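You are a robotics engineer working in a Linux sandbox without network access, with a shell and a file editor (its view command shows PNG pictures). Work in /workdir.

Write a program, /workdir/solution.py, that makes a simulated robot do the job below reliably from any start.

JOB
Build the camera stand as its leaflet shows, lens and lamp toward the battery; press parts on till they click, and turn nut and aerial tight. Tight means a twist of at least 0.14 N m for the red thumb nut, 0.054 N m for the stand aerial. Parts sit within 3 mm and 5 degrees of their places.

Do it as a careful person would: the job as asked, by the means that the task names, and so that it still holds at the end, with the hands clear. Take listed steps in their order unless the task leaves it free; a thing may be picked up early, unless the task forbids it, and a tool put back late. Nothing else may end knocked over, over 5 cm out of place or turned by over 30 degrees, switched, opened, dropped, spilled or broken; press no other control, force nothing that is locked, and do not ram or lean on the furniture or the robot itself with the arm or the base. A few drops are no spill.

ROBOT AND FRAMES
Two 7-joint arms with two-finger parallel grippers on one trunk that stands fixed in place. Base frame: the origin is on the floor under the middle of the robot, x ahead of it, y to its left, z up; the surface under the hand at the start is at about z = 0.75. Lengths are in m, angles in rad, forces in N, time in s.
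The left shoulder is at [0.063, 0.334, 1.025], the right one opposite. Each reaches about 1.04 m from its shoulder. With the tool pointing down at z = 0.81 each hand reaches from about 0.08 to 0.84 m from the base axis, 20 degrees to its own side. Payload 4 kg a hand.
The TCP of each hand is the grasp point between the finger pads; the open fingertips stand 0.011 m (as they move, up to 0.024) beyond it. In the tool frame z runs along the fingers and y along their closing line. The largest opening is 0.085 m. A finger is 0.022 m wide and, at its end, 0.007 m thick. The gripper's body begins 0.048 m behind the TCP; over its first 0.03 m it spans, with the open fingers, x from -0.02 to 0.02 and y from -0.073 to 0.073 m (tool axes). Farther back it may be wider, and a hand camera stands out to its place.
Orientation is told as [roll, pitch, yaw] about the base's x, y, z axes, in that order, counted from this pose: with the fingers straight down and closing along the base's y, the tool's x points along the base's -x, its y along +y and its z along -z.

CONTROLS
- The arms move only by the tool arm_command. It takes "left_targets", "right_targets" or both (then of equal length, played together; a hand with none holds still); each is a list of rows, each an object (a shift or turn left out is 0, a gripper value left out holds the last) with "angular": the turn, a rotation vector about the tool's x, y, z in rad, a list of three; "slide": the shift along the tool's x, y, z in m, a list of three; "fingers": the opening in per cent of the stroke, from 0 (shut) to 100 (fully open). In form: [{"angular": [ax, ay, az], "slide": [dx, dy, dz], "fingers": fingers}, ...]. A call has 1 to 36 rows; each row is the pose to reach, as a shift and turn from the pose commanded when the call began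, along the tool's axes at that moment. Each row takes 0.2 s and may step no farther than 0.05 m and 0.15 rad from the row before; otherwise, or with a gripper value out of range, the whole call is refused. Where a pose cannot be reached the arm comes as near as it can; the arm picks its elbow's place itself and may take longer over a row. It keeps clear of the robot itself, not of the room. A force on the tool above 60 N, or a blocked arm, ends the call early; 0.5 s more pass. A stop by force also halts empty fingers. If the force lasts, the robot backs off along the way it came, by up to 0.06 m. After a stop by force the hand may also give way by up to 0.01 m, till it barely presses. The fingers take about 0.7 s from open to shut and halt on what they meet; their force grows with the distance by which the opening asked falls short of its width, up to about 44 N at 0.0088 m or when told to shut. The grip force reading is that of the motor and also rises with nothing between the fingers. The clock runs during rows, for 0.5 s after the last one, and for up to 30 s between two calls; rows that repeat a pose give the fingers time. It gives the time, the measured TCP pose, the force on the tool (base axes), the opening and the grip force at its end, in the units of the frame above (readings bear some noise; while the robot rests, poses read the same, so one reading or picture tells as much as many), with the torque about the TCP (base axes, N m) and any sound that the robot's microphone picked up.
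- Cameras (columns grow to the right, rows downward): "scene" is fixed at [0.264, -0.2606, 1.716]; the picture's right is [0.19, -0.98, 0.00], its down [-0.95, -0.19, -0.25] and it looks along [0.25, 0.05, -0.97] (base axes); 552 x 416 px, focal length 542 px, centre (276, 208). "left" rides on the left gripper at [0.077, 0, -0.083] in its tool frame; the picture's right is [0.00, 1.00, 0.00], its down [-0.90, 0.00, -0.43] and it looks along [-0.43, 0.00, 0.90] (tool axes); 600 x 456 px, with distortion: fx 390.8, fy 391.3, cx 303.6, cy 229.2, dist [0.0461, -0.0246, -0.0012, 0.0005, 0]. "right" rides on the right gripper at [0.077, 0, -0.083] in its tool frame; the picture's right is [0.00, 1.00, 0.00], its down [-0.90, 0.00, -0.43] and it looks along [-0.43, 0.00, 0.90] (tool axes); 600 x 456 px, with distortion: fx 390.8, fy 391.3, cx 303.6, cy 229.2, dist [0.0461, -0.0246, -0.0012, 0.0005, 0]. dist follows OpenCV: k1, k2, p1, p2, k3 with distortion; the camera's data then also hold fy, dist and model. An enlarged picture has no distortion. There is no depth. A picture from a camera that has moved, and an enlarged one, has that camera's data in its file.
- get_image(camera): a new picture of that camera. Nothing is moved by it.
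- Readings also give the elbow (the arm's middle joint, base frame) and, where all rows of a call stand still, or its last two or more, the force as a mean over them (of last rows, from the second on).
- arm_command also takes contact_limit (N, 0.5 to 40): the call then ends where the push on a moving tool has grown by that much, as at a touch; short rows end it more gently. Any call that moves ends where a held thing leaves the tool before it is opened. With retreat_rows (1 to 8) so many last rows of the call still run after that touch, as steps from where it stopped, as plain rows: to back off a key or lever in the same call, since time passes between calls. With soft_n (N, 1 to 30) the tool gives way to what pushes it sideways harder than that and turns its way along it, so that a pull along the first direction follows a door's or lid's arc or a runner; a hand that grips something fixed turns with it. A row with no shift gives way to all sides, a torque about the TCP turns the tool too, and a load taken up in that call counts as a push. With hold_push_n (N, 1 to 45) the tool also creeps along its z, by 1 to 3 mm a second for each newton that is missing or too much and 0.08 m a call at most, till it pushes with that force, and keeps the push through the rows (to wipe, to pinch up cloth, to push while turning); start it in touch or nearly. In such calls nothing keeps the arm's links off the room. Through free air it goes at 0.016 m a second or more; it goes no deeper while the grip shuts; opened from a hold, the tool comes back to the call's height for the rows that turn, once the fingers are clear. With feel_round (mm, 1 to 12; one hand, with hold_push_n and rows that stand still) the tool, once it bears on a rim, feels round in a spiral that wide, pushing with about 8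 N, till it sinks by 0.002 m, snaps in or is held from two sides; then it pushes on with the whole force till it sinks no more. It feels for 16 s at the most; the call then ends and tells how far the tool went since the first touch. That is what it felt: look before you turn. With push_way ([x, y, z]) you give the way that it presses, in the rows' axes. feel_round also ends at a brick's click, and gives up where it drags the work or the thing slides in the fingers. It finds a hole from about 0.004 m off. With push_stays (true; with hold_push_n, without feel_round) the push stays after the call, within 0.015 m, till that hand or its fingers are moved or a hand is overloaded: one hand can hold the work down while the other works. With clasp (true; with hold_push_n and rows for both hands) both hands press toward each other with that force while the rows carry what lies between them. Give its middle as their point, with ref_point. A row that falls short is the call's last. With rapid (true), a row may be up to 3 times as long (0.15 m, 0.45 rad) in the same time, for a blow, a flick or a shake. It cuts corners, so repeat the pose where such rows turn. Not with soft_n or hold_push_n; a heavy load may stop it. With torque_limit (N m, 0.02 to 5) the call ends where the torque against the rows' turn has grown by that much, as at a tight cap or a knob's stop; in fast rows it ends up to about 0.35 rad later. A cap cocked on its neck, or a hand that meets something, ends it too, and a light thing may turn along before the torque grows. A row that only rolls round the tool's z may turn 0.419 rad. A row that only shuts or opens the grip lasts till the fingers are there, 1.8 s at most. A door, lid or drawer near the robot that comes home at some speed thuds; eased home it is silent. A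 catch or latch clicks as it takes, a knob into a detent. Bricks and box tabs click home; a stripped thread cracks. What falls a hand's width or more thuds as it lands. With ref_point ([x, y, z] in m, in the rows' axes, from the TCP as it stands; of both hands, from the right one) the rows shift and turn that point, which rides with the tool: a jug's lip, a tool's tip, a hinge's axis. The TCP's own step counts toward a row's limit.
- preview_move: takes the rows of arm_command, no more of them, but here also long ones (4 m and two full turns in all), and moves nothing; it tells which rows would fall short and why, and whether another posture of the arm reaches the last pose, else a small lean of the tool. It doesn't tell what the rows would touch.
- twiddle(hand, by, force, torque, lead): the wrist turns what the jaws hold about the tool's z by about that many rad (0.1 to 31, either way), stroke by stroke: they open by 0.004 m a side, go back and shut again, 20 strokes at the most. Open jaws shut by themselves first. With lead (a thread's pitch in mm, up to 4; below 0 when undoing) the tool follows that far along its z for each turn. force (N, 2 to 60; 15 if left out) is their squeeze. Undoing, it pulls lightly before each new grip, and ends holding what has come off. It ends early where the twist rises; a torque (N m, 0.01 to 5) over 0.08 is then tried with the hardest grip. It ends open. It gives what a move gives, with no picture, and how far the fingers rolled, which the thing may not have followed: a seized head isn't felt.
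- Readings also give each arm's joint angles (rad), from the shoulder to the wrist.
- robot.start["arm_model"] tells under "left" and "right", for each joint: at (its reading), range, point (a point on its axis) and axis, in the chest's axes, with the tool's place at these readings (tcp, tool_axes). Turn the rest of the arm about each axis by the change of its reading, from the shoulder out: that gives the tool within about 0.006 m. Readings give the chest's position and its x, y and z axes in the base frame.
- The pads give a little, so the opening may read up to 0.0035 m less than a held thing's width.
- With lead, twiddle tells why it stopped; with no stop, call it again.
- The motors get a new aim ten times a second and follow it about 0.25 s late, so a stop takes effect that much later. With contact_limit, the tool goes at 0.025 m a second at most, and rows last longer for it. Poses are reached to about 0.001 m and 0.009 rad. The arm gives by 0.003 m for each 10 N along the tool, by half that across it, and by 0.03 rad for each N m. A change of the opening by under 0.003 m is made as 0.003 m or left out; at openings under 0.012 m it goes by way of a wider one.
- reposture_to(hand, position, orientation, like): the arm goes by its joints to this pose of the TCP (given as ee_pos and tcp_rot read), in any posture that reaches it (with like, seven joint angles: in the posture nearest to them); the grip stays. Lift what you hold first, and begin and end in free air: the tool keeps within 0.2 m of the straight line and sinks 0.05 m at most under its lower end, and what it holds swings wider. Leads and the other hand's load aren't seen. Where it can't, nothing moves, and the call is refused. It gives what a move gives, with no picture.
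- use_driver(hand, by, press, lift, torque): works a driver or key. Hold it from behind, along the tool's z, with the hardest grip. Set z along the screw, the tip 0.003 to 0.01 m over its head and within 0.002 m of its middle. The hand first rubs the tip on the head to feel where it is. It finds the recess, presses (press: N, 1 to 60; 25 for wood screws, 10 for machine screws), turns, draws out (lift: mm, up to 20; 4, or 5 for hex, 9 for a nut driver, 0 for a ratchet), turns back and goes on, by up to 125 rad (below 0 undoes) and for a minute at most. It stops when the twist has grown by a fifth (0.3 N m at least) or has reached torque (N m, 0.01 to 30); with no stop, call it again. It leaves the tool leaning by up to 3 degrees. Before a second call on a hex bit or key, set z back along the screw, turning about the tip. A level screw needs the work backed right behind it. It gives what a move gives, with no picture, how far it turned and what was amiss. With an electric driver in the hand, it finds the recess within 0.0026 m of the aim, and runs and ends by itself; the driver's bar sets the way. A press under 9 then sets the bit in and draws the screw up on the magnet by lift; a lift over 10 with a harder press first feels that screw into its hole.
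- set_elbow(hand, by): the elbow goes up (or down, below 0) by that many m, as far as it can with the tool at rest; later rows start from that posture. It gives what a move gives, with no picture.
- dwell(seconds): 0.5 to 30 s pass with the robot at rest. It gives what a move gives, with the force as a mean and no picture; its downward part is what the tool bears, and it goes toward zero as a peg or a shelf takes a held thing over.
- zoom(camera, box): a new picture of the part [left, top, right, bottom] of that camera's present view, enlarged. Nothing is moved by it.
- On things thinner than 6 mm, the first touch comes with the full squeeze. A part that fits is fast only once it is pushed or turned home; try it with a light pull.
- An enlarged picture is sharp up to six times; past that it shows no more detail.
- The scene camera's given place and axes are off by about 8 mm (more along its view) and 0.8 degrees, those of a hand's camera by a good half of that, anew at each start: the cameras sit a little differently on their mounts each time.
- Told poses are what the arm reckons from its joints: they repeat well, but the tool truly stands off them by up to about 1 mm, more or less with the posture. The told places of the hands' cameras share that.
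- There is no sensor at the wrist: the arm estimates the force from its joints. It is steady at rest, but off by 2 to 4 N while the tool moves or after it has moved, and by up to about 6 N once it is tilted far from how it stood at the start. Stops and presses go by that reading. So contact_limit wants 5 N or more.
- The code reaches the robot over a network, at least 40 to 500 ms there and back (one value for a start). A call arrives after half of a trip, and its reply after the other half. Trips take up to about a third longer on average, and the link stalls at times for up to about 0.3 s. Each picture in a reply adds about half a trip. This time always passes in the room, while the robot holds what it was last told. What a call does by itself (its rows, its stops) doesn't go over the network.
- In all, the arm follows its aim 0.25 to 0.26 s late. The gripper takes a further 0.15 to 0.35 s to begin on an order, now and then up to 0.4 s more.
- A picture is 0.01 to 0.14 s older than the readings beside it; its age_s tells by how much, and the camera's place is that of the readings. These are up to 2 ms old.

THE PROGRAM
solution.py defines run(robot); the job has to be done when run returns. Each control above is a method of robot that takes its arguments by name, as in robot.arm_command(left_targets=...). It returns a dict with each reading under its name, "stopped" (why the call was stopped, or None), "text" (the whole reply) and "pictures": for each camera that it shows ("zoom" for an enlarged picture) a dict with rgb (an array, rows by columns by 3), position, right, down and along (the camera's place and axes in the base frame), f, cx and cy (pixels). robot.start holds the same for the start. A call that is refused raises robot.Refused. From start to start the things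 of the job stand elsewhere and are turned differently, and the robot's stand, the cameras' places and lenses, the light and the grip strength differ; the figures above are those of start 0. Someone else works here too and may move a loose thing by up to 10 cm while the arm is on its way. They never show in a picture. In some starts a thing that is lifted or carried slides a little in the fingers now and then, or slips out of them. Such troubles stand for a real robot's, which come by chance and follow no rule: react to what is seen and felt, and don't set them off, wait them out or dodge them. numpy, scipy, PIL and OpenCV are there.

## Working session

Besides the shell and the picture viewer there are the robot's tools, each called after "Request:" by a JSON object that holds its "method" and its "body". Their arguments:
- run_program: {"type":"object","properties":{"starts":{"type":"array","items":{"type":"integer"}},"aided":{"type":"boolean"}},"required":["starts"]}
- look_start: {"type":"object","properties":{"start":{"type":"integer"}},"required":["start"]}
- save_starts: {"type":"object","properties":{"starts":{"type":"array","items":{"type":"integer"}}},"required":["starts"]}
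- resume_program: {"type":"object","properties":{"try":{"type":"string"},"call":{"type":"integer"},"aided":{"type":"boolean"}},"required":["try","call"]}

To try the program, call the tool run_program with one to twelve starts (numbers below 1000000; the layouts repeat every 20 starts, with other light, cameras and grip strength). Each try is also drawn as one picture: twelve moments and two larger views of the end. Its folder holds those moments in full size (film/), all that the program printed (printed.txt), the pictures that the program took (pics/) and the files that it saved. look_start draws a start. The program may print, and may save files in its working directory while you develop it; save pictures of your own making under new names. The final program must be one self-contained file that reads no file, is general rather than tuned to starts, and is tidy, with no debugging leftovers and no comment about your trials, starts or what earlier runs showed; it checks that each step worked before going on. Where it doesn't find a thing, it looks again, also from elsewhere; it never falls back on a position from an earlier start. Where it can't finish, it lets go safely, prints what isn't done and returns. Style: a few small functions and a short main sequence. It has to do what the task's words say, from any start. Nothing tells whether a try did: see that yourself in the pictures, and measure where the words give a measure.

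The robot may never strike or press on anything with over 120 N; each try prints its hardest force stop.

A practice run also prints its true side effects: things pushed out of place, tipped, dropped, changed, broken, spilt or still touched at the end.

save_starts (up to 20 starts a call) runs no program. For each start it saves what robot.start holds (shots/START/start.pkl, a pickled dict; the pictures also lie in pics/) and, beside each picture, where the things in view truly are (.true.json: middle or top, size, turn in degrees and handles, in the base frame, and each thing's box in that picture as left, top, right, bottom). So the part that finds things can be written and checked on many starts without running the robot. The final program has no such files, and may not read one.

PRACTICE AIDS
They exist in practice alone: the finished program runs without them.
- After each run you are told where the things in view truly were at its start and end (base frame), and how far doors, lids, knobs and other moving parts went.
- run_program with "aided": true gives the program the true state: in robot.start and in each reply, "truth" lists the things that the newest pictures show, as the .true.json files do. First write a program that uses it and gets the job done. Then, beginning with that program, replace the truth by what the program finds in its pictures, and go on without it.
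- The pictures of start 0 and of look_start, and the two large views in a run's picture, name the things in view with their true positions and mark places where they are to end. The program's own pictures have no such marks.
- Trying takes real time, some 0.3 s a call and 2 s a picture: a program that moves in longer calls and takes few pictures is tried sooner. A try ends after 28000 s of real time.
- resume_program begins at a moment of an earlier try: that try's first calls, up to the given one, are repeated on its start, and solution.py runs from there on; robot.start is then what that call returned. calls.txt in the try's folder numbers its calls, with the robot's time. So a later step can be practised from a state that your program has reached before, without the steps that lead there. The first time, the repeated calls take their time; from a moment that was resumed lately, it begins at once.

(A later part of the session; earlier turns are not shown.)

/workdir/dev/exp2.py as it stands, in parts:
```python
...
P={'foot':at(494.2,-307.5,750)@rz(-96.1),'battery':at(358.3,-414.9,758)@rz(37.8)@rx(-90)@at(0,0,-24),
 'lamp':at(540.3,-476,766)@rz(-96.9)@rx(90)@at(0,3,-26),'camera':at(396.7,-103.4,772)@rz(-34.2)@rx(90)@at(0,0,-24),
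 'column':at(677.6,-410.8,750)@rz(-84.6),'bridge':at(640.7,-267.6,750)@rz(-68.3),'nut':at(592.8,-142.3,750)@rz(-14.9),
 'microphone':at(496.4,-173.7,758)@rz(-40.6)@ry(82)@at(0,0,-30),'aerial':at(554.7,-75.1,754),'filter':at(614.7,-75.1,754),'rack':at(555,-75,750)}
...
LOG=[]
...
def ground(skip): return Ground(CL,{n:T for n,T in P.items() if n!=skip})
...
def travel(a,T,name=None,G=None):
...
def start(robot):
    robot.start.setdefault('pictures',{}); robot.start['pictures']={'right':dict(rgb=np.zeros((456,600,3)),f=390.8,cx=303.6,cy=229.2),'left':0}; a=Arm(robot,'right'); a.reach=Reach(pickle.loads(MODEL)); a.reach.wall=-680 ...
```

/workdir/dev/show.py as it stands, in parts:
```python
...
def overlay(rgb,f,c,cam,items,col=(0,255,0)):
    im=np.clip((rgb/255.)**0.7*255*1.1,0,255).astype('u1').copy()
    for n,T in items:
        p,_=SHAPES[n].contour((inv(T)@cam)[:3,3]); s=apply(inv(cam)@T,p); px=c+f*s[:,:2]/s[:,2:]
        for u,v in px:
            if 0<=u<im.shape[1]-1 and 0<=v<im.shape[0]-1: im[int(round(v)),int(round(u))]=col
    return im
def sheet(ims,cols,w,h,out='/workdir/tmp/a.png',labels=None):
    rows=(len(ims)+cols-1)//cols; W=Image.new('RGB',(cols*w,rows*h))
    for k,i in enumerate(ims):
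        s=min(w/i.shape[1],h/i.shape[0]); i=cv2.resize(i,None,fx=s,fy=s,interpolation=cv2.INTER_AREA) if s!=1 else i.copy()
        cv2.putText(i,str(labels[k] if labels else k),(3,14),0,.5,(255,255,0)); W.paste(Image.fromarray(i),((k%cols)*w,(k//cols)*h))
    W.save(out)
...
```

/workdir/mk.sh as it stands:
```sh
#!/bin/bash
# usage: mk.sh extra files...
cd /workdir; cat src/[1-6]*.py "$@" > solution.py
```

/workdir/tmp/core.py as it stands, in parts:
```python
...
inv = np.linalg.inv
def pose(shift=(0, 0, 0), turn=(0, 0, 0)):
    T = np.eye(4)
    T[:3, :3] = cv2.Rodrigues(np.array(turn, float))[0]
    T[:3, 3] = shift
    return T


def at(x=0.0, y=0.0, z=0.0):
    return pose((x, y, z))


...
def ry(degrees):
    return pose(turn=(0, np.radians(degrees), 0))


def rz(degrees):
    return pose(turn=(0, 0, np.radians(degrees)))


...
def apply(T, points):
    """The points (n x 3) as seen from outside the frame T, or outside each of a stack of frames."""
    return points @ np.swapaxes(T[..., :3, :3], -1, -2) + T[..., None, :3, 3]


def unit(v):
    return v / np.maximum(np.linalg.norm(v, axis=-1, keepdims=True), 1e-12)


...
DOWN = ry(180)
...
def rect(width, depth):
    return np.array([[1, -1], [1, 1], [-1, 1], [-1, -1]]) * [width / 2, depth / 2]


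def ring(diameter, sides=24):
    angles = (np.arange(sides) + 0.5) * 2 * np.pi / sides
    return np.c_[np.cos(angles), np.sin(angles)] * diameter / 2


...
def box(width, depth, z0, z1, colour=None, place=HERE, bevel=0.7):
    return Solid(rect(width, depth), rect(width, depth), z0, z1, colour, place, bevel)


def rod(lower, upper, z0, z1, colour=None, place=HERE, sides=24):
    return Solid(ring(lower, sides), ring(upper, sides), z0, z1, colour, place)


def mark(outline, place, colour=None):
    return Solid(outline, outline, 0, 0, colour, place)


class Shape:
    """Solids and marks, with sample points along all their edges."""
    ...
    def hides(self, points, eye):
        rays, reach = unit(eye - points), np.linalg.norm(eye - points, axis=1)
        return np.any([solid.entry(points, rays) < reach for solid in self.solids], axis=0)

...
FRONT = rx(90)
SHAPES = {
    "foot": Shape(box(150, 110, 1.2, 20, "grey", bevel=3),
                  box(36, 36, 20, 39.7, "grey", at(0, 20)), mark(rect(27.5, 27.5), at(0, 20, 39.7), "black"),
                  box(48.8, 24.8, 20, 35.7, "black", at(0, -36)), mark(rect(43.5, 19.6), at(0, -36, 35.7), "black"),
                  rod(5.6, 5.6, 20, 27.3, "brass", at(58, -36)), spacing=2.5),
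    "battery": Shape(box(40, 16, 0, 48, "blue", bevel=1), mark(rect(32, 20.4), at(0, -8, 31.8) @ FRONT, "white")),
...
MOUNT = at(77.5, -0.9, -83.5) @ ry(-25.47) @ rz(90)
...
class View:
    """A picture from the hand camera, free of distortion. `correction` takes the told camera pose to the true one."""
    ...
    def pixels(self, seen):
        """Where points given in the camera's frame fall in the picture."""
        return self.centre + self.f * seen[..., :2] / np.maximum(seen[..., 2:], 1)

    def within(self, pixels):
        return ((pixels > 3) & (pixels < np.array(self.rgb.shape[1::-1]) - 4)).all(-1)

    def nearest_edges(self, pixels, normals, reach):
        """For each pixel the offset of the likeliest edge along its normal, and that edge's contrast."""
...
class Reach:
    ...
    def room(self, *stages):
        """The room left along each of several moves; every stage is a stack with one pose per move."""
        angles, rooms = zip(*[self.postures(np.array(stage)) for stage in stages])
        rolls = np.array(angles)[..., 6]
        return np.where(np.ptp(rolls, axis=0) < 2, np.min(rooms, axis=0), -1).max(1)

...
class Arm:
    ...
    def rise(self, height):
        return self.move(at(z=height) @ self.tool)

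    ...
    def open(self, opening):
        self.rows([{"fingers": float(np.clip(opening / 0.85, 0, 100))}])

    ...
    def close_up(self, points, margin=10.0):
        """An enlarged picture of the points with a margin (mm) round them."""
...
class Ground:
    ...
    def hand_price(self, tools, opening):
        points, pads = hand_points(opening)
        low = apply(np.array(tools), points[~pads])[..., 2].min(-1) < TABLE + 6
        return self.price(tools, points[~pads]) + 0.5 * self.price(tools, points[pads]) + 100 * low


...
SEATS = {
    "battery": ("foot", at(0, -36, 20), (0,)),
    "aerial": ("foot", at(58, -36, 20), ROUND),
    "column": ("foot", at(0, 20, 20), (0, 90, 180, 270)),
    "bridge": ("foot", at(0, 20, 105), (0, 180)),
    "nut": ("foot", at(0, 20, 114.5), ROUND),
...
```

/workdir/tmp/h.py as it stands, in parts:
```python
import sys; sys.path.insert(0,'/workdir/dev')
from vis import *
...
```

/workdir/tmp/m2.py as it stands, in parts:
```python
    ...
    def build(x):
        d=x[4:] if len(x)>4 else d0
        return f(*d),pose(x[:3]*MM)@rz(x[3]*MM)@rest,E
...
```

Request:
{"method": "resume_program", "body": {"try": "013_start0", "call": 132, "aided": true}}

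```text
start 0: the program ran to its end; ended at 626 s after 21 calls; force stops 0; side effects: none; picture: runs/019_start0/film.png
truly, at the start (base frame, m): stand foot middle [0.495, -0.308, 0.77], turned -96.0 degrees; stand bridge middle [0.641, -0.268, 0.759], turned -68.0 degrees; lamp filter middle [0.615, -0.075, 0.781], turned 0.0 degrees; stand battery middle [0.359, -0.415, 0.758], turned -142.0 degrees; stand aerial middle [0.555, -0.075, 0.791], turned -90.0 degrees; stand column middle [0.678, -0.412, 0.805], turned -85.0 degrees; red thumb nut middle [0.593, -0.142, 0.757], turned -15.0 degrees; stand camera middle [0.397, -0.103, 0.768], turned -34.0 degrees; stand lamp middle [0.541, -0.476, 0.766], turned -97.0 degrees; plug-in microphone middle [0.497, -0.174, 0.758], turned -171.0 degrees; thumb nut middle [0.46, 0.05, 0.757], turned -90.0 degrees; pack cover middle [0.48, 0.2, 0.754], turned -90.0 degrees; contact board middle [0.605, 0.05, 0.754], turned 0.0 degrees; pack base middle [0.565, 0.2, 0.8], turned -90.0 degrees; battery cell middle [0.69, 0.119, 0.786], turned -90.0 degrees; battery cell middle [0.69, 0.152, 0.786], turned -90.0 degrees
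truly, at the end (base frame, m): stand foot middle [0.495, -0.308, 0.77], turned -96.0 degrees; stand bridge middle [0.515, -0.31, 0.865], turned -97.0 degrees; lamp filter middle [0.615, -0.075, 0.781], turned 0.0 degrees; stand battery middle [0.459, -0.304, 0.794], turned 84.0 degrees; stand aerial middle [0.452, -0.361, 0.808], turned -166.0 degrees; stand column middle [0.514, -0.31, 0.825], turned 174.0 degrees; red thumb nut middle [0.514, -0.31, 0.872], turned -76.0 degrees; stand camera middle [0.397, -0.103, 0.768], turned -34.0 degrees; stand lamp middle [0.541, -0.476, 0.766], turned -97.0 degrees; plug-in microphone middle [0.497, -0.174, 0.758], turned -171.0 degrees; camera stand leaflet middle [0.811, -0.345, 0.883], turned -88.0 degrees; thumb nut middle [0.46, 0.05, 0.757], turned -90.0 degrees; contact board middle [0.605, 0.05, 0.754], turned 0.0 degrees; cell spacer middle [0.605, 0.35, 0.755], turned 0.0 degrees; pack cover middle [0.48, 0.2, 0.754], turned -90.0 degrees; pack base middle [0.565, 0.2, 0.8], turned -90.0 degrees
-1.5 1  -1.501 2 175 [16.0]
2 0.03 the twist at the wri 1.152 3 110 [-49.0]
2 0.06 the twist at the wri 0.035 2 105 [-54.0]
2 0.09 the twist at the wri 0.035 2 101 [-58.0]
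2 0.12 the twist at the wri 0.035 2 98 [-61.0]
2 0.14 the twist at the wri 0.017 2 96 [-63.0]
2 0.17 the twist at the wri 0.035 2 90 [-68.0]
2 0.2 the twist at the wri 0.035 2 87 [-72.0]
2 0.25 the twist at the wri 0.035 2 80 [-76.0]
2 0.35 the twist at the wri 0.017 2 80 [-76.0]
```

```bash
cd /workdir
python3 dev/show.py runs/014_start0 "[10,11,12,16]" 2 800; sed -n 1,200p dev/vis.py | grep -n "def " 
```

```text
3:def apply(T,P): return P@T[:3,:3].T+T[:3,3]
4:def unit(v): return v/np.maximum(np.linalg.norm(v,axis=-1,keepdims=True),1e-12)
5:def rect(sx,sy): return np.array([[1,-1],[1,1],[-1,1],[-1,-1]])*[sx/2,sy/2]
6:def ring(d,n=24):
9:    def __init__(s,low,high,z0,z1,colour=None,at=np.eye(4),bevel=0.,flat=False):
18:def at(x=0,y=0,z=0): return pose((x*MM,y*MM,z*MM))
19:def box(sx,sy,z0,z1,c=None,p=np.eye(4),bevel=0): return Solid(rect(sx,sy),rect(sx,sy),z0,z1,c,p,bevel)
20:def rod(d0,d1,z0,z1,c=None,p=np.eye(4),n=24): return Solid(ring(d0,n),ring(d1,n),z0,z1,c,p)
21:def mark(shape,p,c=None): return Solid(shape,shape,0,0,c,p,flat=True)
23:    def __init__(s,solids,counts=None,spacing=1.5):
31:    def hides(s,P,eye):
39:    def contour(s,eye):
48:    def __init__(s,pic):
55:    def cam(s): return s.told@View.eye
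56:    def px(s,Pc): return s.c+s.f*Pc[...,:2]/Pc[...,2:]
57:    def inside(s,uv,m=3): return (uv>m).all(-1)&(uv<np.array(s.img.shape[1::-1])-1-m).all(-1)
58:    def edges(s,uv,n,reach):
69:def match(v,model,T,reach):
78:def draw(v,model,T,img=None,k=2,col=(0,255,0)):
83:def sheet(ims,fn,n=3,w=600):
88:def bundle(views,build,x0,reaches=(4,3,2,1.5,1,1,.7,.7),verbose=True):
93:        def res(x):
110:def fit(views,model,T,F=None,sig=(20,20,.01,.01,.01,300),reaches=(4,3,2,1.5,1,.7,.7)):
```

View /workdir/tmp/a.png

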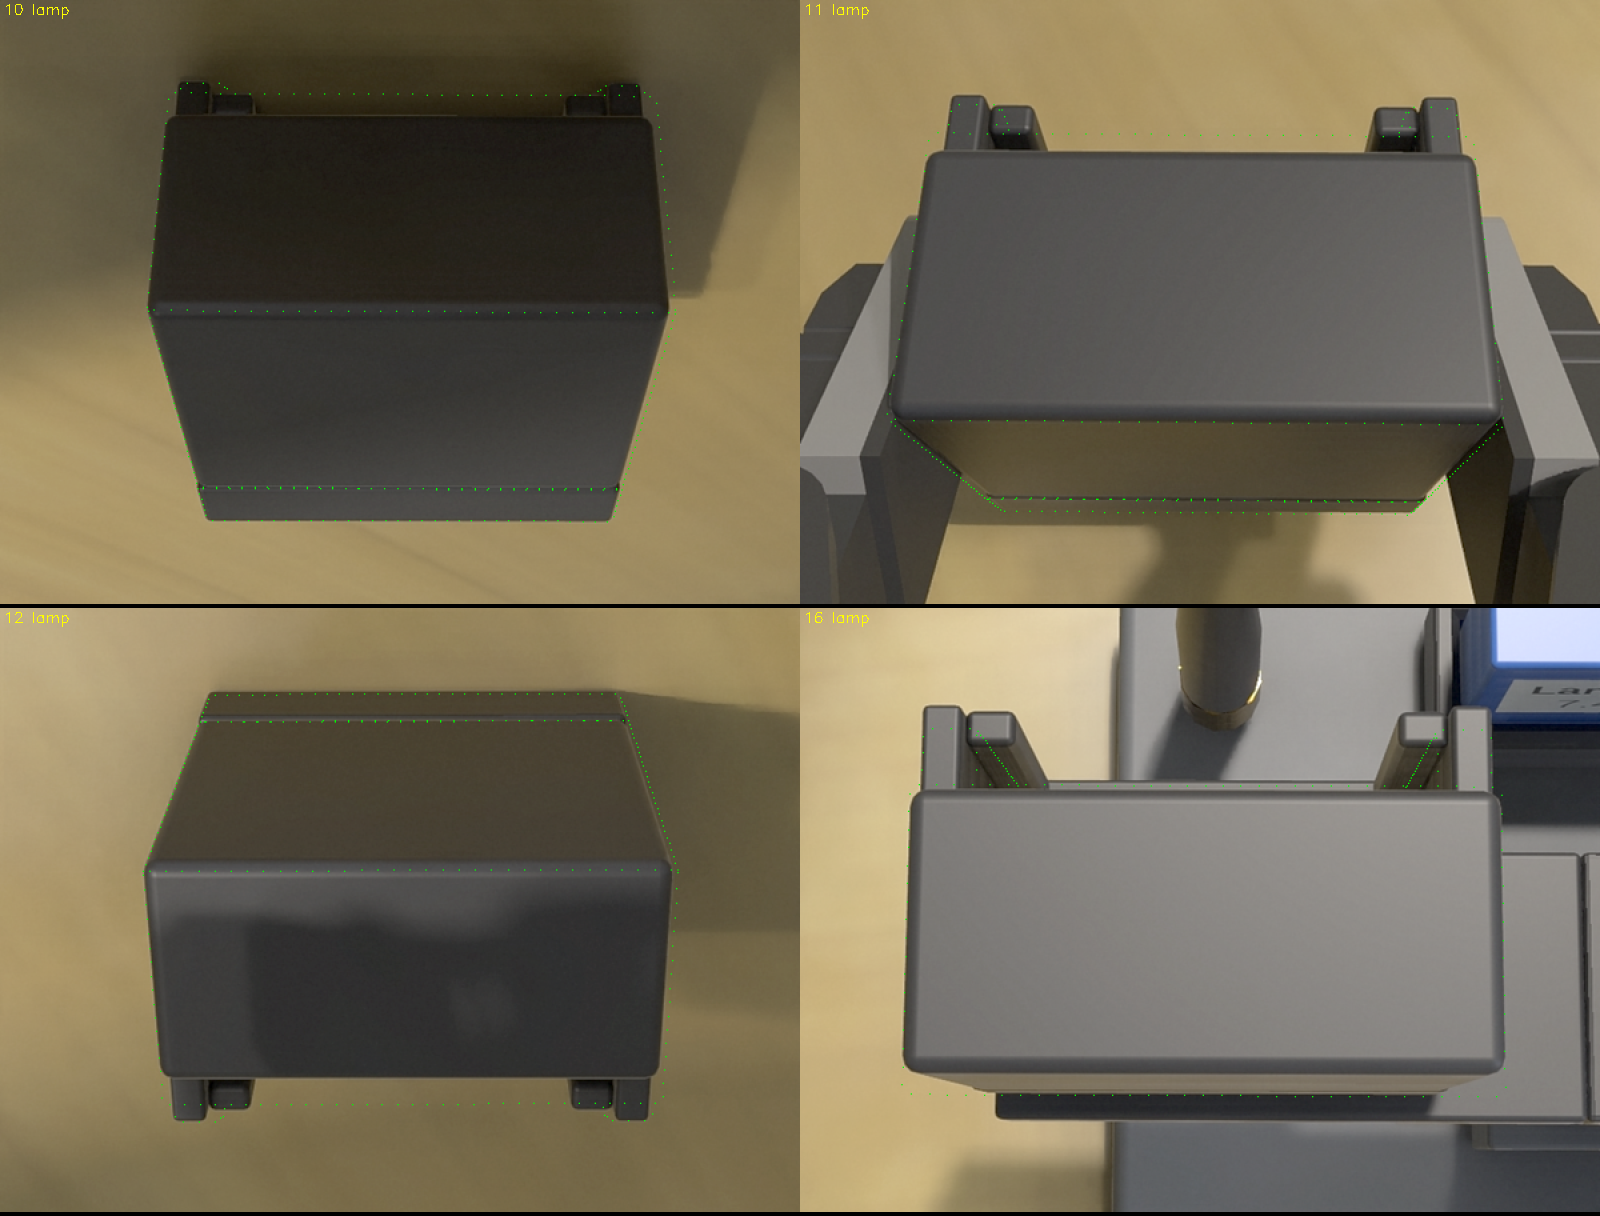

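```bash
cd /workdir && tail -1 runs/015_start0/calls.txt; cat > tmp/t.py <<'E'
def done(*names):
    for n in names: P[n]=P[SEATS[n][0]]@SEATS[n][1]
def orbit(a,n,azs,slants,dist):
    c=apply(P[n],SHAPES[n].middle[None])[0]; g=ground(None)
    for az in azs:
        for sl in slants:
            R=rz(az)@ry(sl)@DOWN; T=at(*c)@R@MOUNT; T[:3,3]=c; T=T@at(0,25,-dist)@inv(MOUNT)
            if a.reach.room([T],[at(z=40)@T])[0]>0.1 and g.hand_price([T],85)[0]<0.6:
                travel(a,T); v=a.close_up(apply(P[n],SHAPES[n].corners)); LOG.append((n,v.rgb,v.f,v.centre,v.told,P[n]))
def run(robot):
    a=start(robot); done('battery','aerial','column','bridge','nut','camera','lamp'); a.rise(40); a.open(85)
    try:
        orbit(a,'lamp',(-60,-20,40,100),(-32,5),190)
        orbit(a,'camera',(-50,0,60,170),(-32,5),190)
        orbit(a,'aerial',(-30,60),(-35,),220)
        orbit(a,'filter',(-90,-30,30,180),(-30,10),190)
        orbit(a,'rack',(-90,0,60),(-20,15),260)
    except Stop as e: print('STOP',e)
    pickle.dump(LOG,open('views.pkl','wb')); print([l[0] for l in LOG])
E
./mk.sh dev/exp2.py dev/model.py tmp/t.py; python3 -c "import solution"
```

```text
266 757.7 s arm_command
```

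Request:
{"method": "resume_program", "body": {"try": "015_start0", "call": 266}}

```text
start 0: the program ran to its end; ended at 940 s after 95 calls; force stops 0; side effects: none; picture: runs/020_start0/film.png
truly, at the start (base frame, m): stand foot middle [0.495, -0.308, 0.77], turned -96.0 degrees; stand bridge middle [0.641, -0.268, 0.759], turned -68.0 degrees; lamp filter middle [0.615, -0.075, 0.781], turned 0.0 degrees; stand battery middle [0.359, -0.415, 0.758], turned -142.0 degrees; stand aerial middle [0.555, -0.075, 0.791], turned -90.0 degrees; stand column middle [0.678, -0.412, 0.805], turned -85.0 degrees; red thumb nut middle [0.593, -0.142, 0.757], turned -15.0 degrees; stand camera middle [0.397, -0.103, 0.768], turned -34.0 degrees; stand lamp middle [0.541, -0.476, 0.766], turned -97.0 degrees; plug-in microphone middle [0.497, -0.174, 0.758], turned -171.0 degrees; thumb nut middle [0.46, 0.05, 0.757], turned -90.0 degrees; pack cover middle [0.48, 0.2, 0.754], turned -90.0 degrees; contact board middle [0.605, 0.05, 0.754], turned 0.0 degrees; pack base middle [0.565, 0.2, 0.8], turned -90.0 degrees; battery cell middle [0.69, 0.119, 0.786], turned -90.0 degrees; battery cell middle [0.69, 0.152, 0.786], turned -90.0 degrees
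truly, at the end (base frame, m): stand foot middle [0.495, -0.308, 0.77], turned -96.0 degrees; stand bridge middle [0.515, -0.31, 0.865], turned -96.0 degrees; lamp filter middle [0.615, -0.075, 0.781], turned 0.0 degrees; stand battery middle [0.459, -0.304, 0.794], turned 84.0 degrees; stand aerial middle [0.452, -0.361, 0.808], turned -166.0 degrees; stand column middle [0.514, -0.31, 0.825], turned 174.0 degrees; red thumb nut middle [0.514, -0.31, 0.872], turned -74.0 degrees; stand camera middle [0.518, -0.252, 0.889], turned -96.0 degrees; stand lamp middle [0.504, -0.367, 0.891], turned -96.0 degrees; plug-in microphone middle [0.497, -0.174, 0.758], turned -171.0 degrees; contact board middle [0.605, 0.05, 0.754], turned 0.0 degrees; thumb nut middle [0.46, 0.05, 0.757], turned -90.0 degrees; pack base middle [0.565, 0.2, 0.8], turned -90.0 degrees; pack cover middle [0.48, 0.2, 0.754], turned -90.0 degrees; battery cell middle [0.69, 0.216, 0.786], turned -90.0 degrees; battery cell middle [0.69, 0.248, 0.786], turned -90.0 degrees
5 0.1] dq 0.16 elbow [ 238.2 -386.  1401.8] 
  travel top 987.0 [0.8 0.4] dq 0.31 elbow [  76.  -338.1 1445. ] 
  travel top 987.0 [0.5 0.5] dq 0.57 elbow [ 256.1 -394.  1392. ] 
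  travel top 987.0 [0.5 0.2] dq 0.74 elbow [ 162.1 -328.1 1433. ] 
  travel top 987.0 [0.7 0.3] dq 0.9 elbow [ 264.  -219.2 1376. ] (array([  5.3,   5.7,   8.9,  14.6,  -3.7,  13.7, -20.6]), array([  0.1,   4.7,  -0. ,  14.5,   0.6,  13. , -24.7]))
  travel top 988.0 [0.6 0.2] dq 0.34 elbow [ 257.1 -486.1 1362. ] 
  travel top 987.0 [0.5 0.4] dq 0.21 elbow [ 207.8 -352.  1418. ] 
  travel top 987.0 [0.7 0.2] dq 0.92 elbow [ 260.  -342.9 1395.1] (array([-0.2,  5.1, -9.2, 18. ,  9.9, 13.2, 10. ]), array([ 6.3,  3.5, -0. , 18.1,  6.6, 10.4, 12.8]))
  travel top 985.0 [0.6 0.4] dq 0.14 elbow [ 257.  -337.9 1397.1] 
  travel top 986.0 [0.6 0.3] dq 1.07 elbow [  89.1 -333.9 1445. ] (array([ 0.4,  0.7, -2.7, 21.9,  4.9,  3.8, 24.3]), array([ -8.5,   2.1, -13.4,  22. ,   9.2,   5.5,  19.9]))
  travel top 985.0 [0.6 0.3] dq 0.27 elbow [ 325.1 -446.  1330.1] 
  travel top 986.0 [0.3 0.5] dq 0.17 elbow [ 165. -379. 1429.] 
  travel top 985.0 [0.1 0.3] dq 0.09 elbow [ 252.9 -275.  1395. ] 
  travel top 985.0 [0.7 0.4] dq 0.35 elbow [ 193.1 -342.9 1423.9] 
  travel top 986.0 [0.5 0.4] dq 0.09 elbow [ 185.  -437.  1412.1] 
  travel top 962.0 [0.5 0.3] dq 0.73 elbow [ 388. -354. 1287.] 
  travel top 876.0 [1.  0.2] dq 0.58 elbow [ 341.9 -219.8 1316.8] 
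  travel top 876.0 [0.3 0.2] dq 0.88 elbow [ 440.9 -305.9 1202. ] (array([ 0.8, 11.5, -8.8,  7.3,  6.3, 15.6, 20. ]), array([ 3.3, 10.3,  0. ,  7.4, -1.3, 14.9, 23.1]))
  travel top 876.0 [1.  0.5] dq 0.15 elbow [ 212.   -89.9 1335. ] 
  travel top 876.0 [0.5 0.3] dq 0.57 elbow [ 258.  -125.8 1335.1] 
  travel top 908.0 [0.5 0.3] dq 0.26 elbow [ 306.   -84.  1261.8] 
  travel top 920.0 [0.4 0.4] dq 0.05 elbow [ 291.9 -261.  1369. ] 
  travel top 920.0 [0.4 0.2] dq 0.1 elbow [ 210.2 -235.2 1406.9] 
  travel top 920.0 [0.5 0.1] dq 0.05 elbow [ 394.  -226.8 1259. ] 
  travel top 919.0 [0.3 0.3] dq 0.81 elbow [ 217.9 -176.  1383.1] (array([  8.1,   5.4,   8.1,  18.5,  -9. ,   8.9, -16.3]), array([  2.7,   4.5,  -0. ,  18.3,  -4.1,   6.5, -20.6]))
  travel top 920.0 [0.2 0.3] dq 0.26 elbow [ 336.  -124.2 1267. ] 
['lamp', 'lamp', 'lamp', 'lamp', 'lamp', 'lamp', 'lamp', 'lamp', 'camera', 'camera', 'camera', 'camera', 'camera', 'camera', 'camera', 'aerial', 'filter', 'filter', 'filter', 'filter', 'filter', 'rack', 'rack', 'rack', 'rack', 'rack', 'rack']
```

```bash
cd /workdir && python3 dev/show.py runs/020_start0 "[0,1,2,3,4,6,8,9,10,12,13,15,16,17,18,19,20,21,23,25]" 5 340
```

```text
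(no output)
```

View /workdir/tmp/a.png

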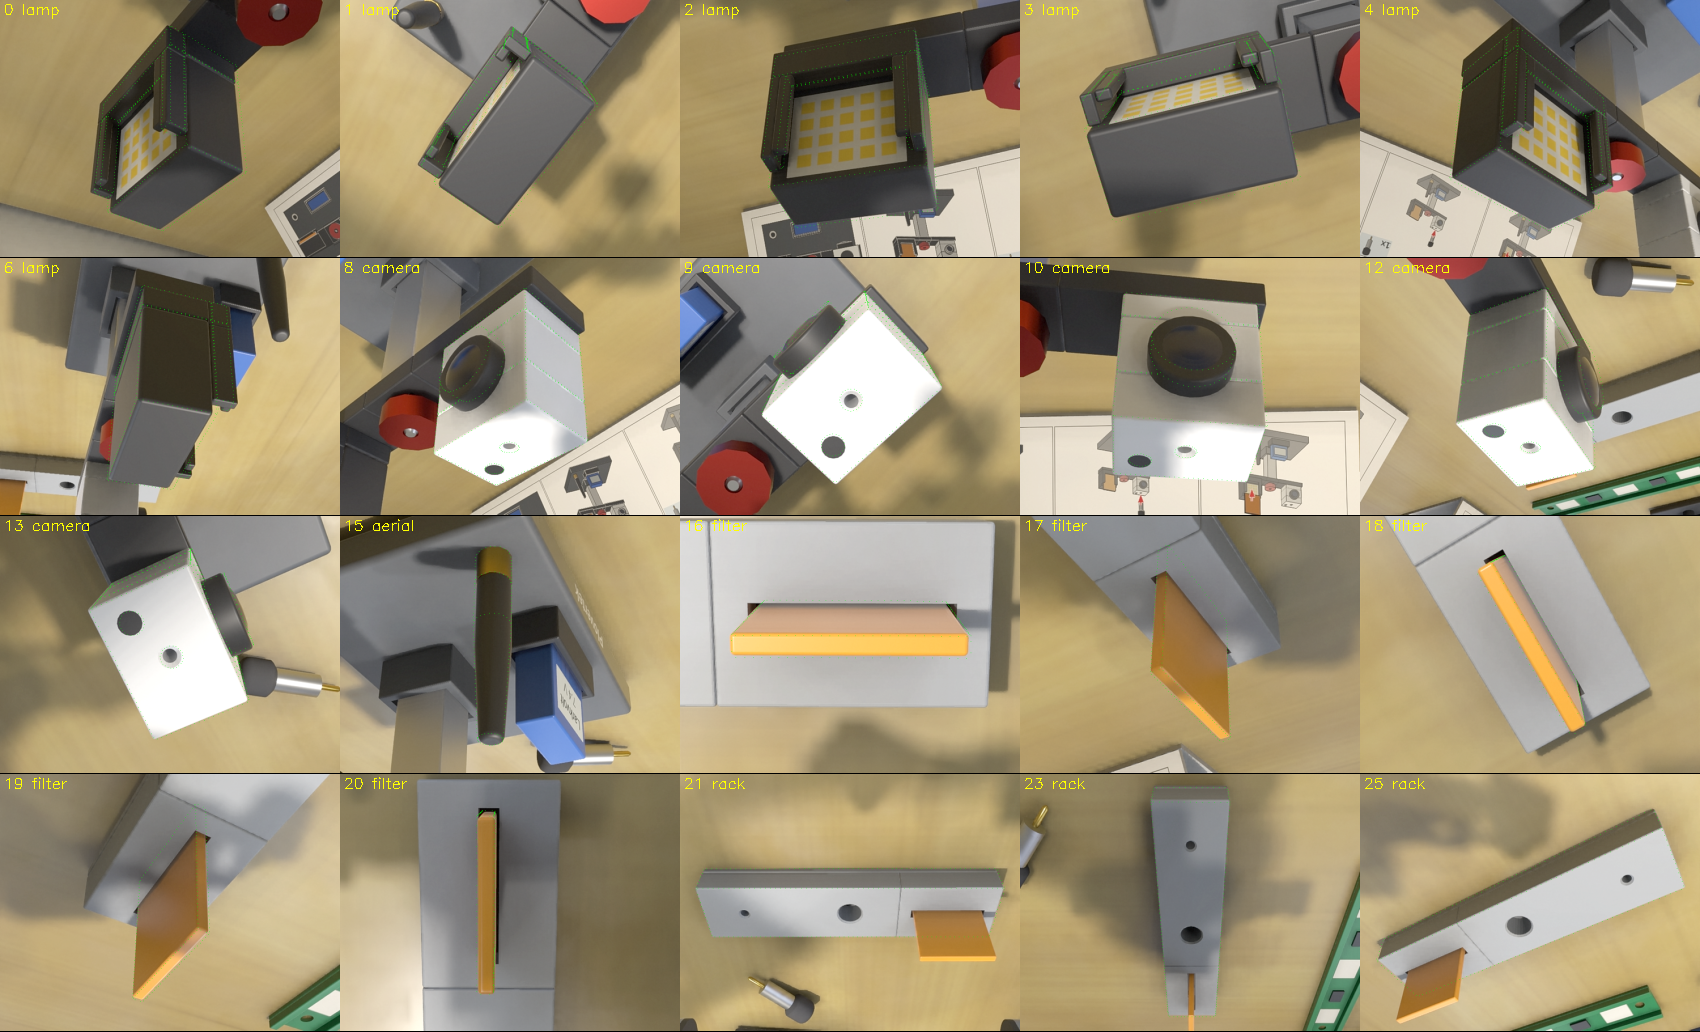

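```bash
cd /workdir && cat > dev/bundle.py <<'E'
import sys; sys.path.insert(0,'/workdir/dev')
from show import *
import core
C0=pose([2.9862,0.3529,2.5936],np.array([-3.7804,-0.9696,-2.6369])/1000)
def mkview(l,opening=85):
    n,rgb,f,c,told=l[:5]
    return View(dict(rgb=rgb,f=f,cx=c[0],cy=c[1],position=told[:3,3]/1000,right=told[:3,0],down=told[:3,1],along=told[:3,2]),opening)
def edgepts(pieces,counts=None):
    out=[];cs=[];k=0
    for p in pieces:
        for st,en,f1,f2,sh in p.edges:
            for a,b,n1,n2 in zip(st,en,f1,f2):
                c=counts[k] if counts else max(1,int(np.linalg.norm(b-a)/1.0)); cs.append(c); k+=1
                t=(np.arange(c)[:,None]+.5)/c
                out.append(np.c_[a+t*(b-a),np.tile(np.r_[unit(b-a),n1,n2,p.bevel,sh],(c,1))])
    return np.vstack(out),cs
def rounded(S,eye):
    points, along, n1, n2, bevel, sharp = np.split(S, [3, 6, 9, 12, 13], axis=1)
    rays = unit(eye - points); f1,f2=(rays*n1).sum(1)>0,(rays*n2).sum(1)>0; rim=f1!=f2
    out, across = n1 + n2, unit(np.cross(rays, along)); across *= np.sign((across * out).sum(1))[:, None]
    return points + bevel * (np.where(rim[:, None], across, unit(out)) - out), along, rim|(f1&f2&(sharp[:,0]>0)), points
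def bundle(views,build,p0,T,sig=(2,2,2,20,20,30),reaches=(2.5,2,1.5,1,.7,.7,.5),blockers=(),psig=3):
    names=list(p0); x0=np.r_[np.zeros(6),[p0[k] for k in names]]; x=x0.copy(); pri=0.3/np.r_[sig,[psig]*len(names)]
    _,counts=edgepts(build(**p0))
    def model(x): return edgepts(build(**dict(zip(names,x[6:]))),counts)[0], T@pose(x[:3],x[3:6]/1000)
    for reach in reaches:
        S,Tx=model(x); sh=Shape(*build(**dict(zip(names,x[6:]))),spacing=1e3); obs=[]
        for v in views:
            eye=(inv(Tx)@v.camera)[:3,3]; p,al,ok,raw=rounded(S,eye); ok[ok]=~sh.hides(raw[ok],eye)
            into=inv(v.camera)@Tx; s=apply(into,p); ok&=v.within(v.pixels(s))
            for o,pl in [(v.fingers,v.tool),*blockers]: ok[ok]=~o.hides(apply(inv(pl)@Tx,p[ok]),(inv(pl)@v.camera)[:3,3])
            s=s[ok]; a=al[ok]@into[:3,:3].T; n=unit(v.pixels(s+.1*a)-v.pixels(s))[:,::-1]*[1,-1]; sc=v.f/s[:,2]
            off,con=v.nearest_edges(v.pixels(s),n,max(2,round(reach*sc.mean()))); obs.append((ok,n,v.pixels(s)+n*off[:,None],sc,con))
        def res(x):
            S,Tx=model(x); r=[]
            for v,(ok,n,t,sc,con) in zip(views,obs):
                p=rounded(S[ok],(inv(Tx)@v.camera)[:3,3])[0]; r.append(((v.pixels(apply(inv(v.camera)@Tx,p))-t)*n).sum(1)/sc)
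            return np.concatenate(r)
        con=np.concatenate([o[4] for o in obs]); r=res(x); J=np.array([(res(x+0.02*e)-r)/0.02 for e in np.eye(len(x))]).T; J=np.clip(J,-3,3); d=np.zeros(len(x))
        for _ in range(8):
            w=(con/(con+.1))**2/(1+(3*(r+J@d)/reach)**2)**2
            d=-np.linalg.solve(J.T@(J*w[:,None])+np.diag(pri**2),J.T@(w*r)+pri**2*(x-x0))
        x+=d
    print('pose',x[:6].round(2),'rms',np.sqrt((w*(r+J@d)**2).sum()/w.sum()).round(2)); p=dict(zip(names,x[6:].round(2).tolist())); print(p)
    return p,T@pose(x[:3],x[3:6]/1000)
def showfit(views,pieces,T,cols=3,w=560):
    SHAPES['x']=Shape(*pieces,spacing=.5); sheet([overlay(v.rgb,v.f,v.centre,v.camera,[('x',T)]) for v in views],cols,w,int(w*.76))
E
cat > tmp/b1.py <<'E'
import sys; sys.path.insert(0,'/workdir/dev')
from bundle import *
View.correction=C0
L=pickle.load(open('runs/020_start0/views.pkl','rb'))
V=[mkview(l) for l in L if l[0]=='lamp']; T=[l[5] for l in L if l[0]=='lamp'][0]@at(z=.5)
def lamp(d=24,h=52,seam=10,rx0=21.3,rx1=24.8,ry=20,rz1=44,lx0=17,ly0=16.8,ly1=19.8,lz1=46,lz0=10,sill=13,sy=20,pw=40,pz0=16,pz1=48):
    P=[box(50,d,0,seam,bevel=1),box(50,d,seam,h,bevel=1)]
    for s in (-1,1):
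        P+=[box(rx1-rx0,ry-d/2,seam,rz1,place=at(s*(rx0+rx1)/2,-(ry+d/2)/2),bevel=.5),box(rx0-lx0,ly1-ly0,sill,lz1,place=at(s*(rx0+lx0)/2,-(ly0+ly1)/2),bevel=.5)]
    P+=[box(2*rx0,sy-d/2,lz0,sill,place=at(0,-(sy+d/2)/2),bevel=.5),mark(rect(pw,pz1-pz0),at(0,-d/2-.2,(pz0+pz1)/2)@FRONT)]
    return P
import inspect; p0={k:v.default for k,v in inspect.signature(lamp).parameters.items()}
p,T2=bundle(V,lamp,p0,T); showfit([V[i] for i in (0,1,2,3,4,6)],lamp(**p),T2)
E
python3 tmp/b1.py
```

```text
pose [ 0.22  0.37 -0.22  0.38  0.63 -3.7 ] rms 0.09
{'d': 23.96, 'h': 51.32, 'seam': 10.83, 'rx0': 21.51, 'rx1': 24.84, 'ry': 20.77, 'rz1': 45.84, 'lx0': 17.04, 'ly0': 17.46, 'ly1': 20.69, 'lz1': 45.97, 'lz0': 11.77, 'sill': 11.59, 'sy': 20.62, 'pw': 38.17, 'pz0': 14.44, 'pz1': 48.66}
```

View /workdir/tmp/a.png

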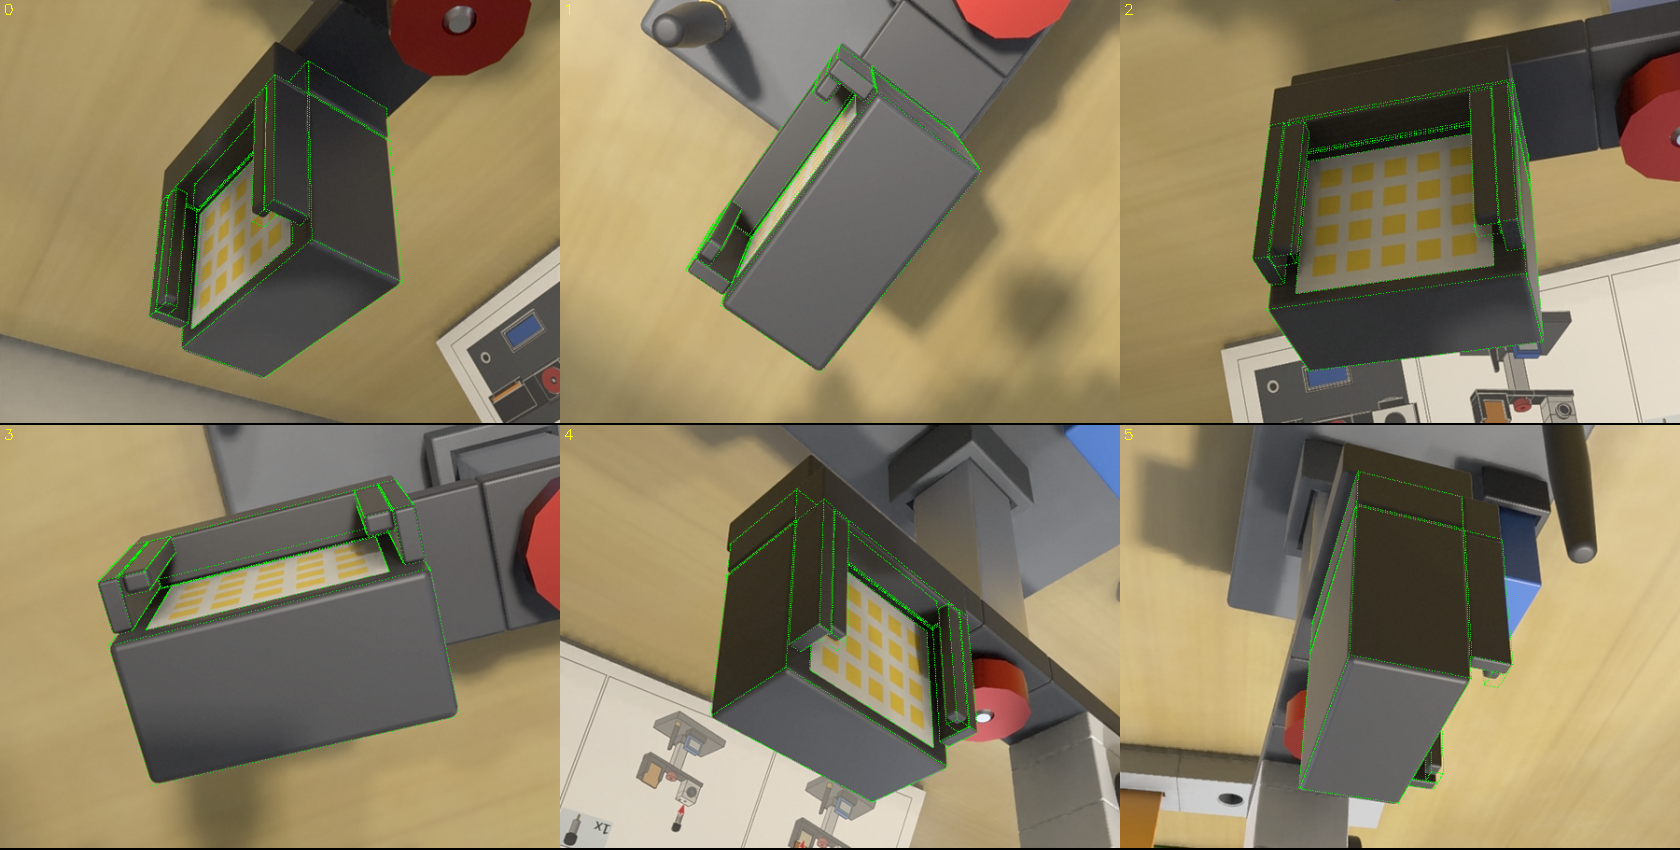

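```bash
cd /workdir && cat > tmp/b1.py <<'E'
import sys; sys.path.insert(0,'/workdir/dev')
from bundle import *
import inspect
dflt=lambda f:{k:v.default for k,v in inspect.signature(f).parameters.items()}
View.correction=C0
L=pickle.load(open('runs/020_start0/views.pkl','rb'))
def get(n): return [mkview(l) for l in L if l[0]==n],[l[5] for l in L if l[0]==n][0]
ims=[]
def add(V,P,T):
    SHAPES['x']=Shape(*P,spacing=.5); ims.extend(overlay(v.rgb,v.f,v.centre,v.camera,[('x',T)]) for v in V)
def lamp(d=24,h=51.6,seam=10,by=20.6,rx0=21.5,rx1=24.8,ry=20.7,rz1=46,lx0=17,ly0=17.2,ly1=20.4,lz1=42,pw=38,pz0=14.4,pz1=48.6):
    P=[box(50,d/2+by,0,seam,place=at(0,(d/2-by)/2),bevel=1),box(50,d,seam,h,bevel=1)]
    for s in (-1,1):
        P+=[box(rx1-rx0,ry-d/2,seam,rz1,place=at(s*(rx0+rx1)/2,-(ry+d/2)/2),bevel=.5),box(rx0-lx0,ly1-ly0,seam,lz1,place=at(s*(rx0+lx0)/2,-(ly0+ly1)/2),bevel=.5)]
    return P+[mark(rect(pw,pz1-pz0),at(0,-d/2-.2,(pz0+pz1)/2)@FRONT)]
V,T=get('lamp'); p,T2=bundle(V,lamp,dflt(lamp),T@at(z=.5)); add([V[i] for i in (1,2,6)],lamp(**p),T2)
def camera(d=30,h=48,ld=26,lz=24,lo=5,gd=20,hd=6.4,hi=4):
    return [box(42,d,0,10),box(42,d,10,32),box(42,d,32,h),rod(ld,ld,0,lo,place=at(0,-d/2,lz)@FRONT),mark(ring(gd),at(0,-d/2-lo,lz)@FRONT),mark(ring(hd),at(0,0,h)),mark(ring(hi),at(0,0,h-1)),mark(ring(6.7),at(13,6,h))]
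V,T=get('camera'); p,T2=bundle(V,camera,dflt(camera),T@at(z=.5)); add([V[i] for i in (0,2,5)],camera(**p),T2)
def rack(w=180,d=36,h=20,hx=-60,hd=5,ad=15,sw=44,sd=6):
    return [box(w,d,0,h),mark(ring(hd),at(hx,0,h)),mark(ring(ad),at(0,0,h)),mark(rect(sw,sd),at(60,0,h))]
V,T=get('rack'); V2,Tf=get('filter'); p,Tr=bundle(V+V2,rack,dflt(rack),T,sig=(2,2,.01,.01,.01,30),reaches=(4,3,2,1.5,1,.7,.7),blockers=[(SHAPES['filter'],Tf)]); add(V[:1],rack(**p),Tr)
def filt(w=42,d=4,h=54): return [box(w,d,0,h,bevel=.5)]
p,T2=bundle(V2,filt,dflt(filt),Tf,blockers=[(Shape(*rack(**p)),Tr)]); add(V2[1:2],filt(**p),T2)
L=L+[l for l in pickle.load(open('runs/013_start0/views.pkl','rb'))[11:12]]
def aer(d0=13,z1=12,d1=13,z2=30,d2=12,z3=72,d3=8.5,z4=75,d4=6): return [rod(d0,d0,0,z1),rod(d1,d2,z1,z2),rod(d2,d3,z2,z3),rod(d3,d4,z3,z4)]
V,T=get('aerial'); p,T2=bundle(V,aer,dflt(aer),T); add(V[:1],aer(**p),T2)
sheet(ims,3,560,425)
E
python3 tmp/b1.py
```

```text
pose [ 0.21  0.32 -0.25 -0.98  0.58 -3.31] rms 0.09
{'d': 24.0, 'h': 51.33, 'seam': 10.81, 'by': 20.83, 'rx0': 21.49, 'rx1': 24.84, 'ry': 20.76, 'rz1': 45.85, 'lx0': 17.09, 'ly0': 17.41, 'ly1': 20.68, 'lz1': 43.74, 'pw': 38.16, 'pz0': 14.52, 'pz1': 48.68}
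pose [ 0.34  0.31 -0.31 -1.25  0.45  5.87] rms 0.08
{'d': 29.94, 'h': 48.0, 'ld': 24.71, 'lz': 27.13, 'lo': 6.73, 'gd': 24.62, 'hd': 4.25, 'hi': 4.0}
pose [-0.53 -0.07 -0.   -0.    0.    1.09] rms 0.12
{'w': 179.79, 'd': 40.08, 'h': 19.53, 'hx': -62.13, 'hd': 0.03, 'ad': 14.07, 'sw': 44.6, 'sd': 5.83}
pose [-0.31  0.04 -0.33  0.21  0.44 -2.91] rms 0.08
{'w': 41.79, 'd': 4.32, 'h': 53.27}
pose [-0.19 -0.36 -0.18 -0.26  0.68  5.81] rms 0.08
{'d0': 12.57, 'z1': 11.96, 'd1': 12.04, 'z2': 30.25, 'd2': 12.72, 'z3': 70.1, 'd3': 8.67, 'z4': 74.26, 'd4': 7.36}
```

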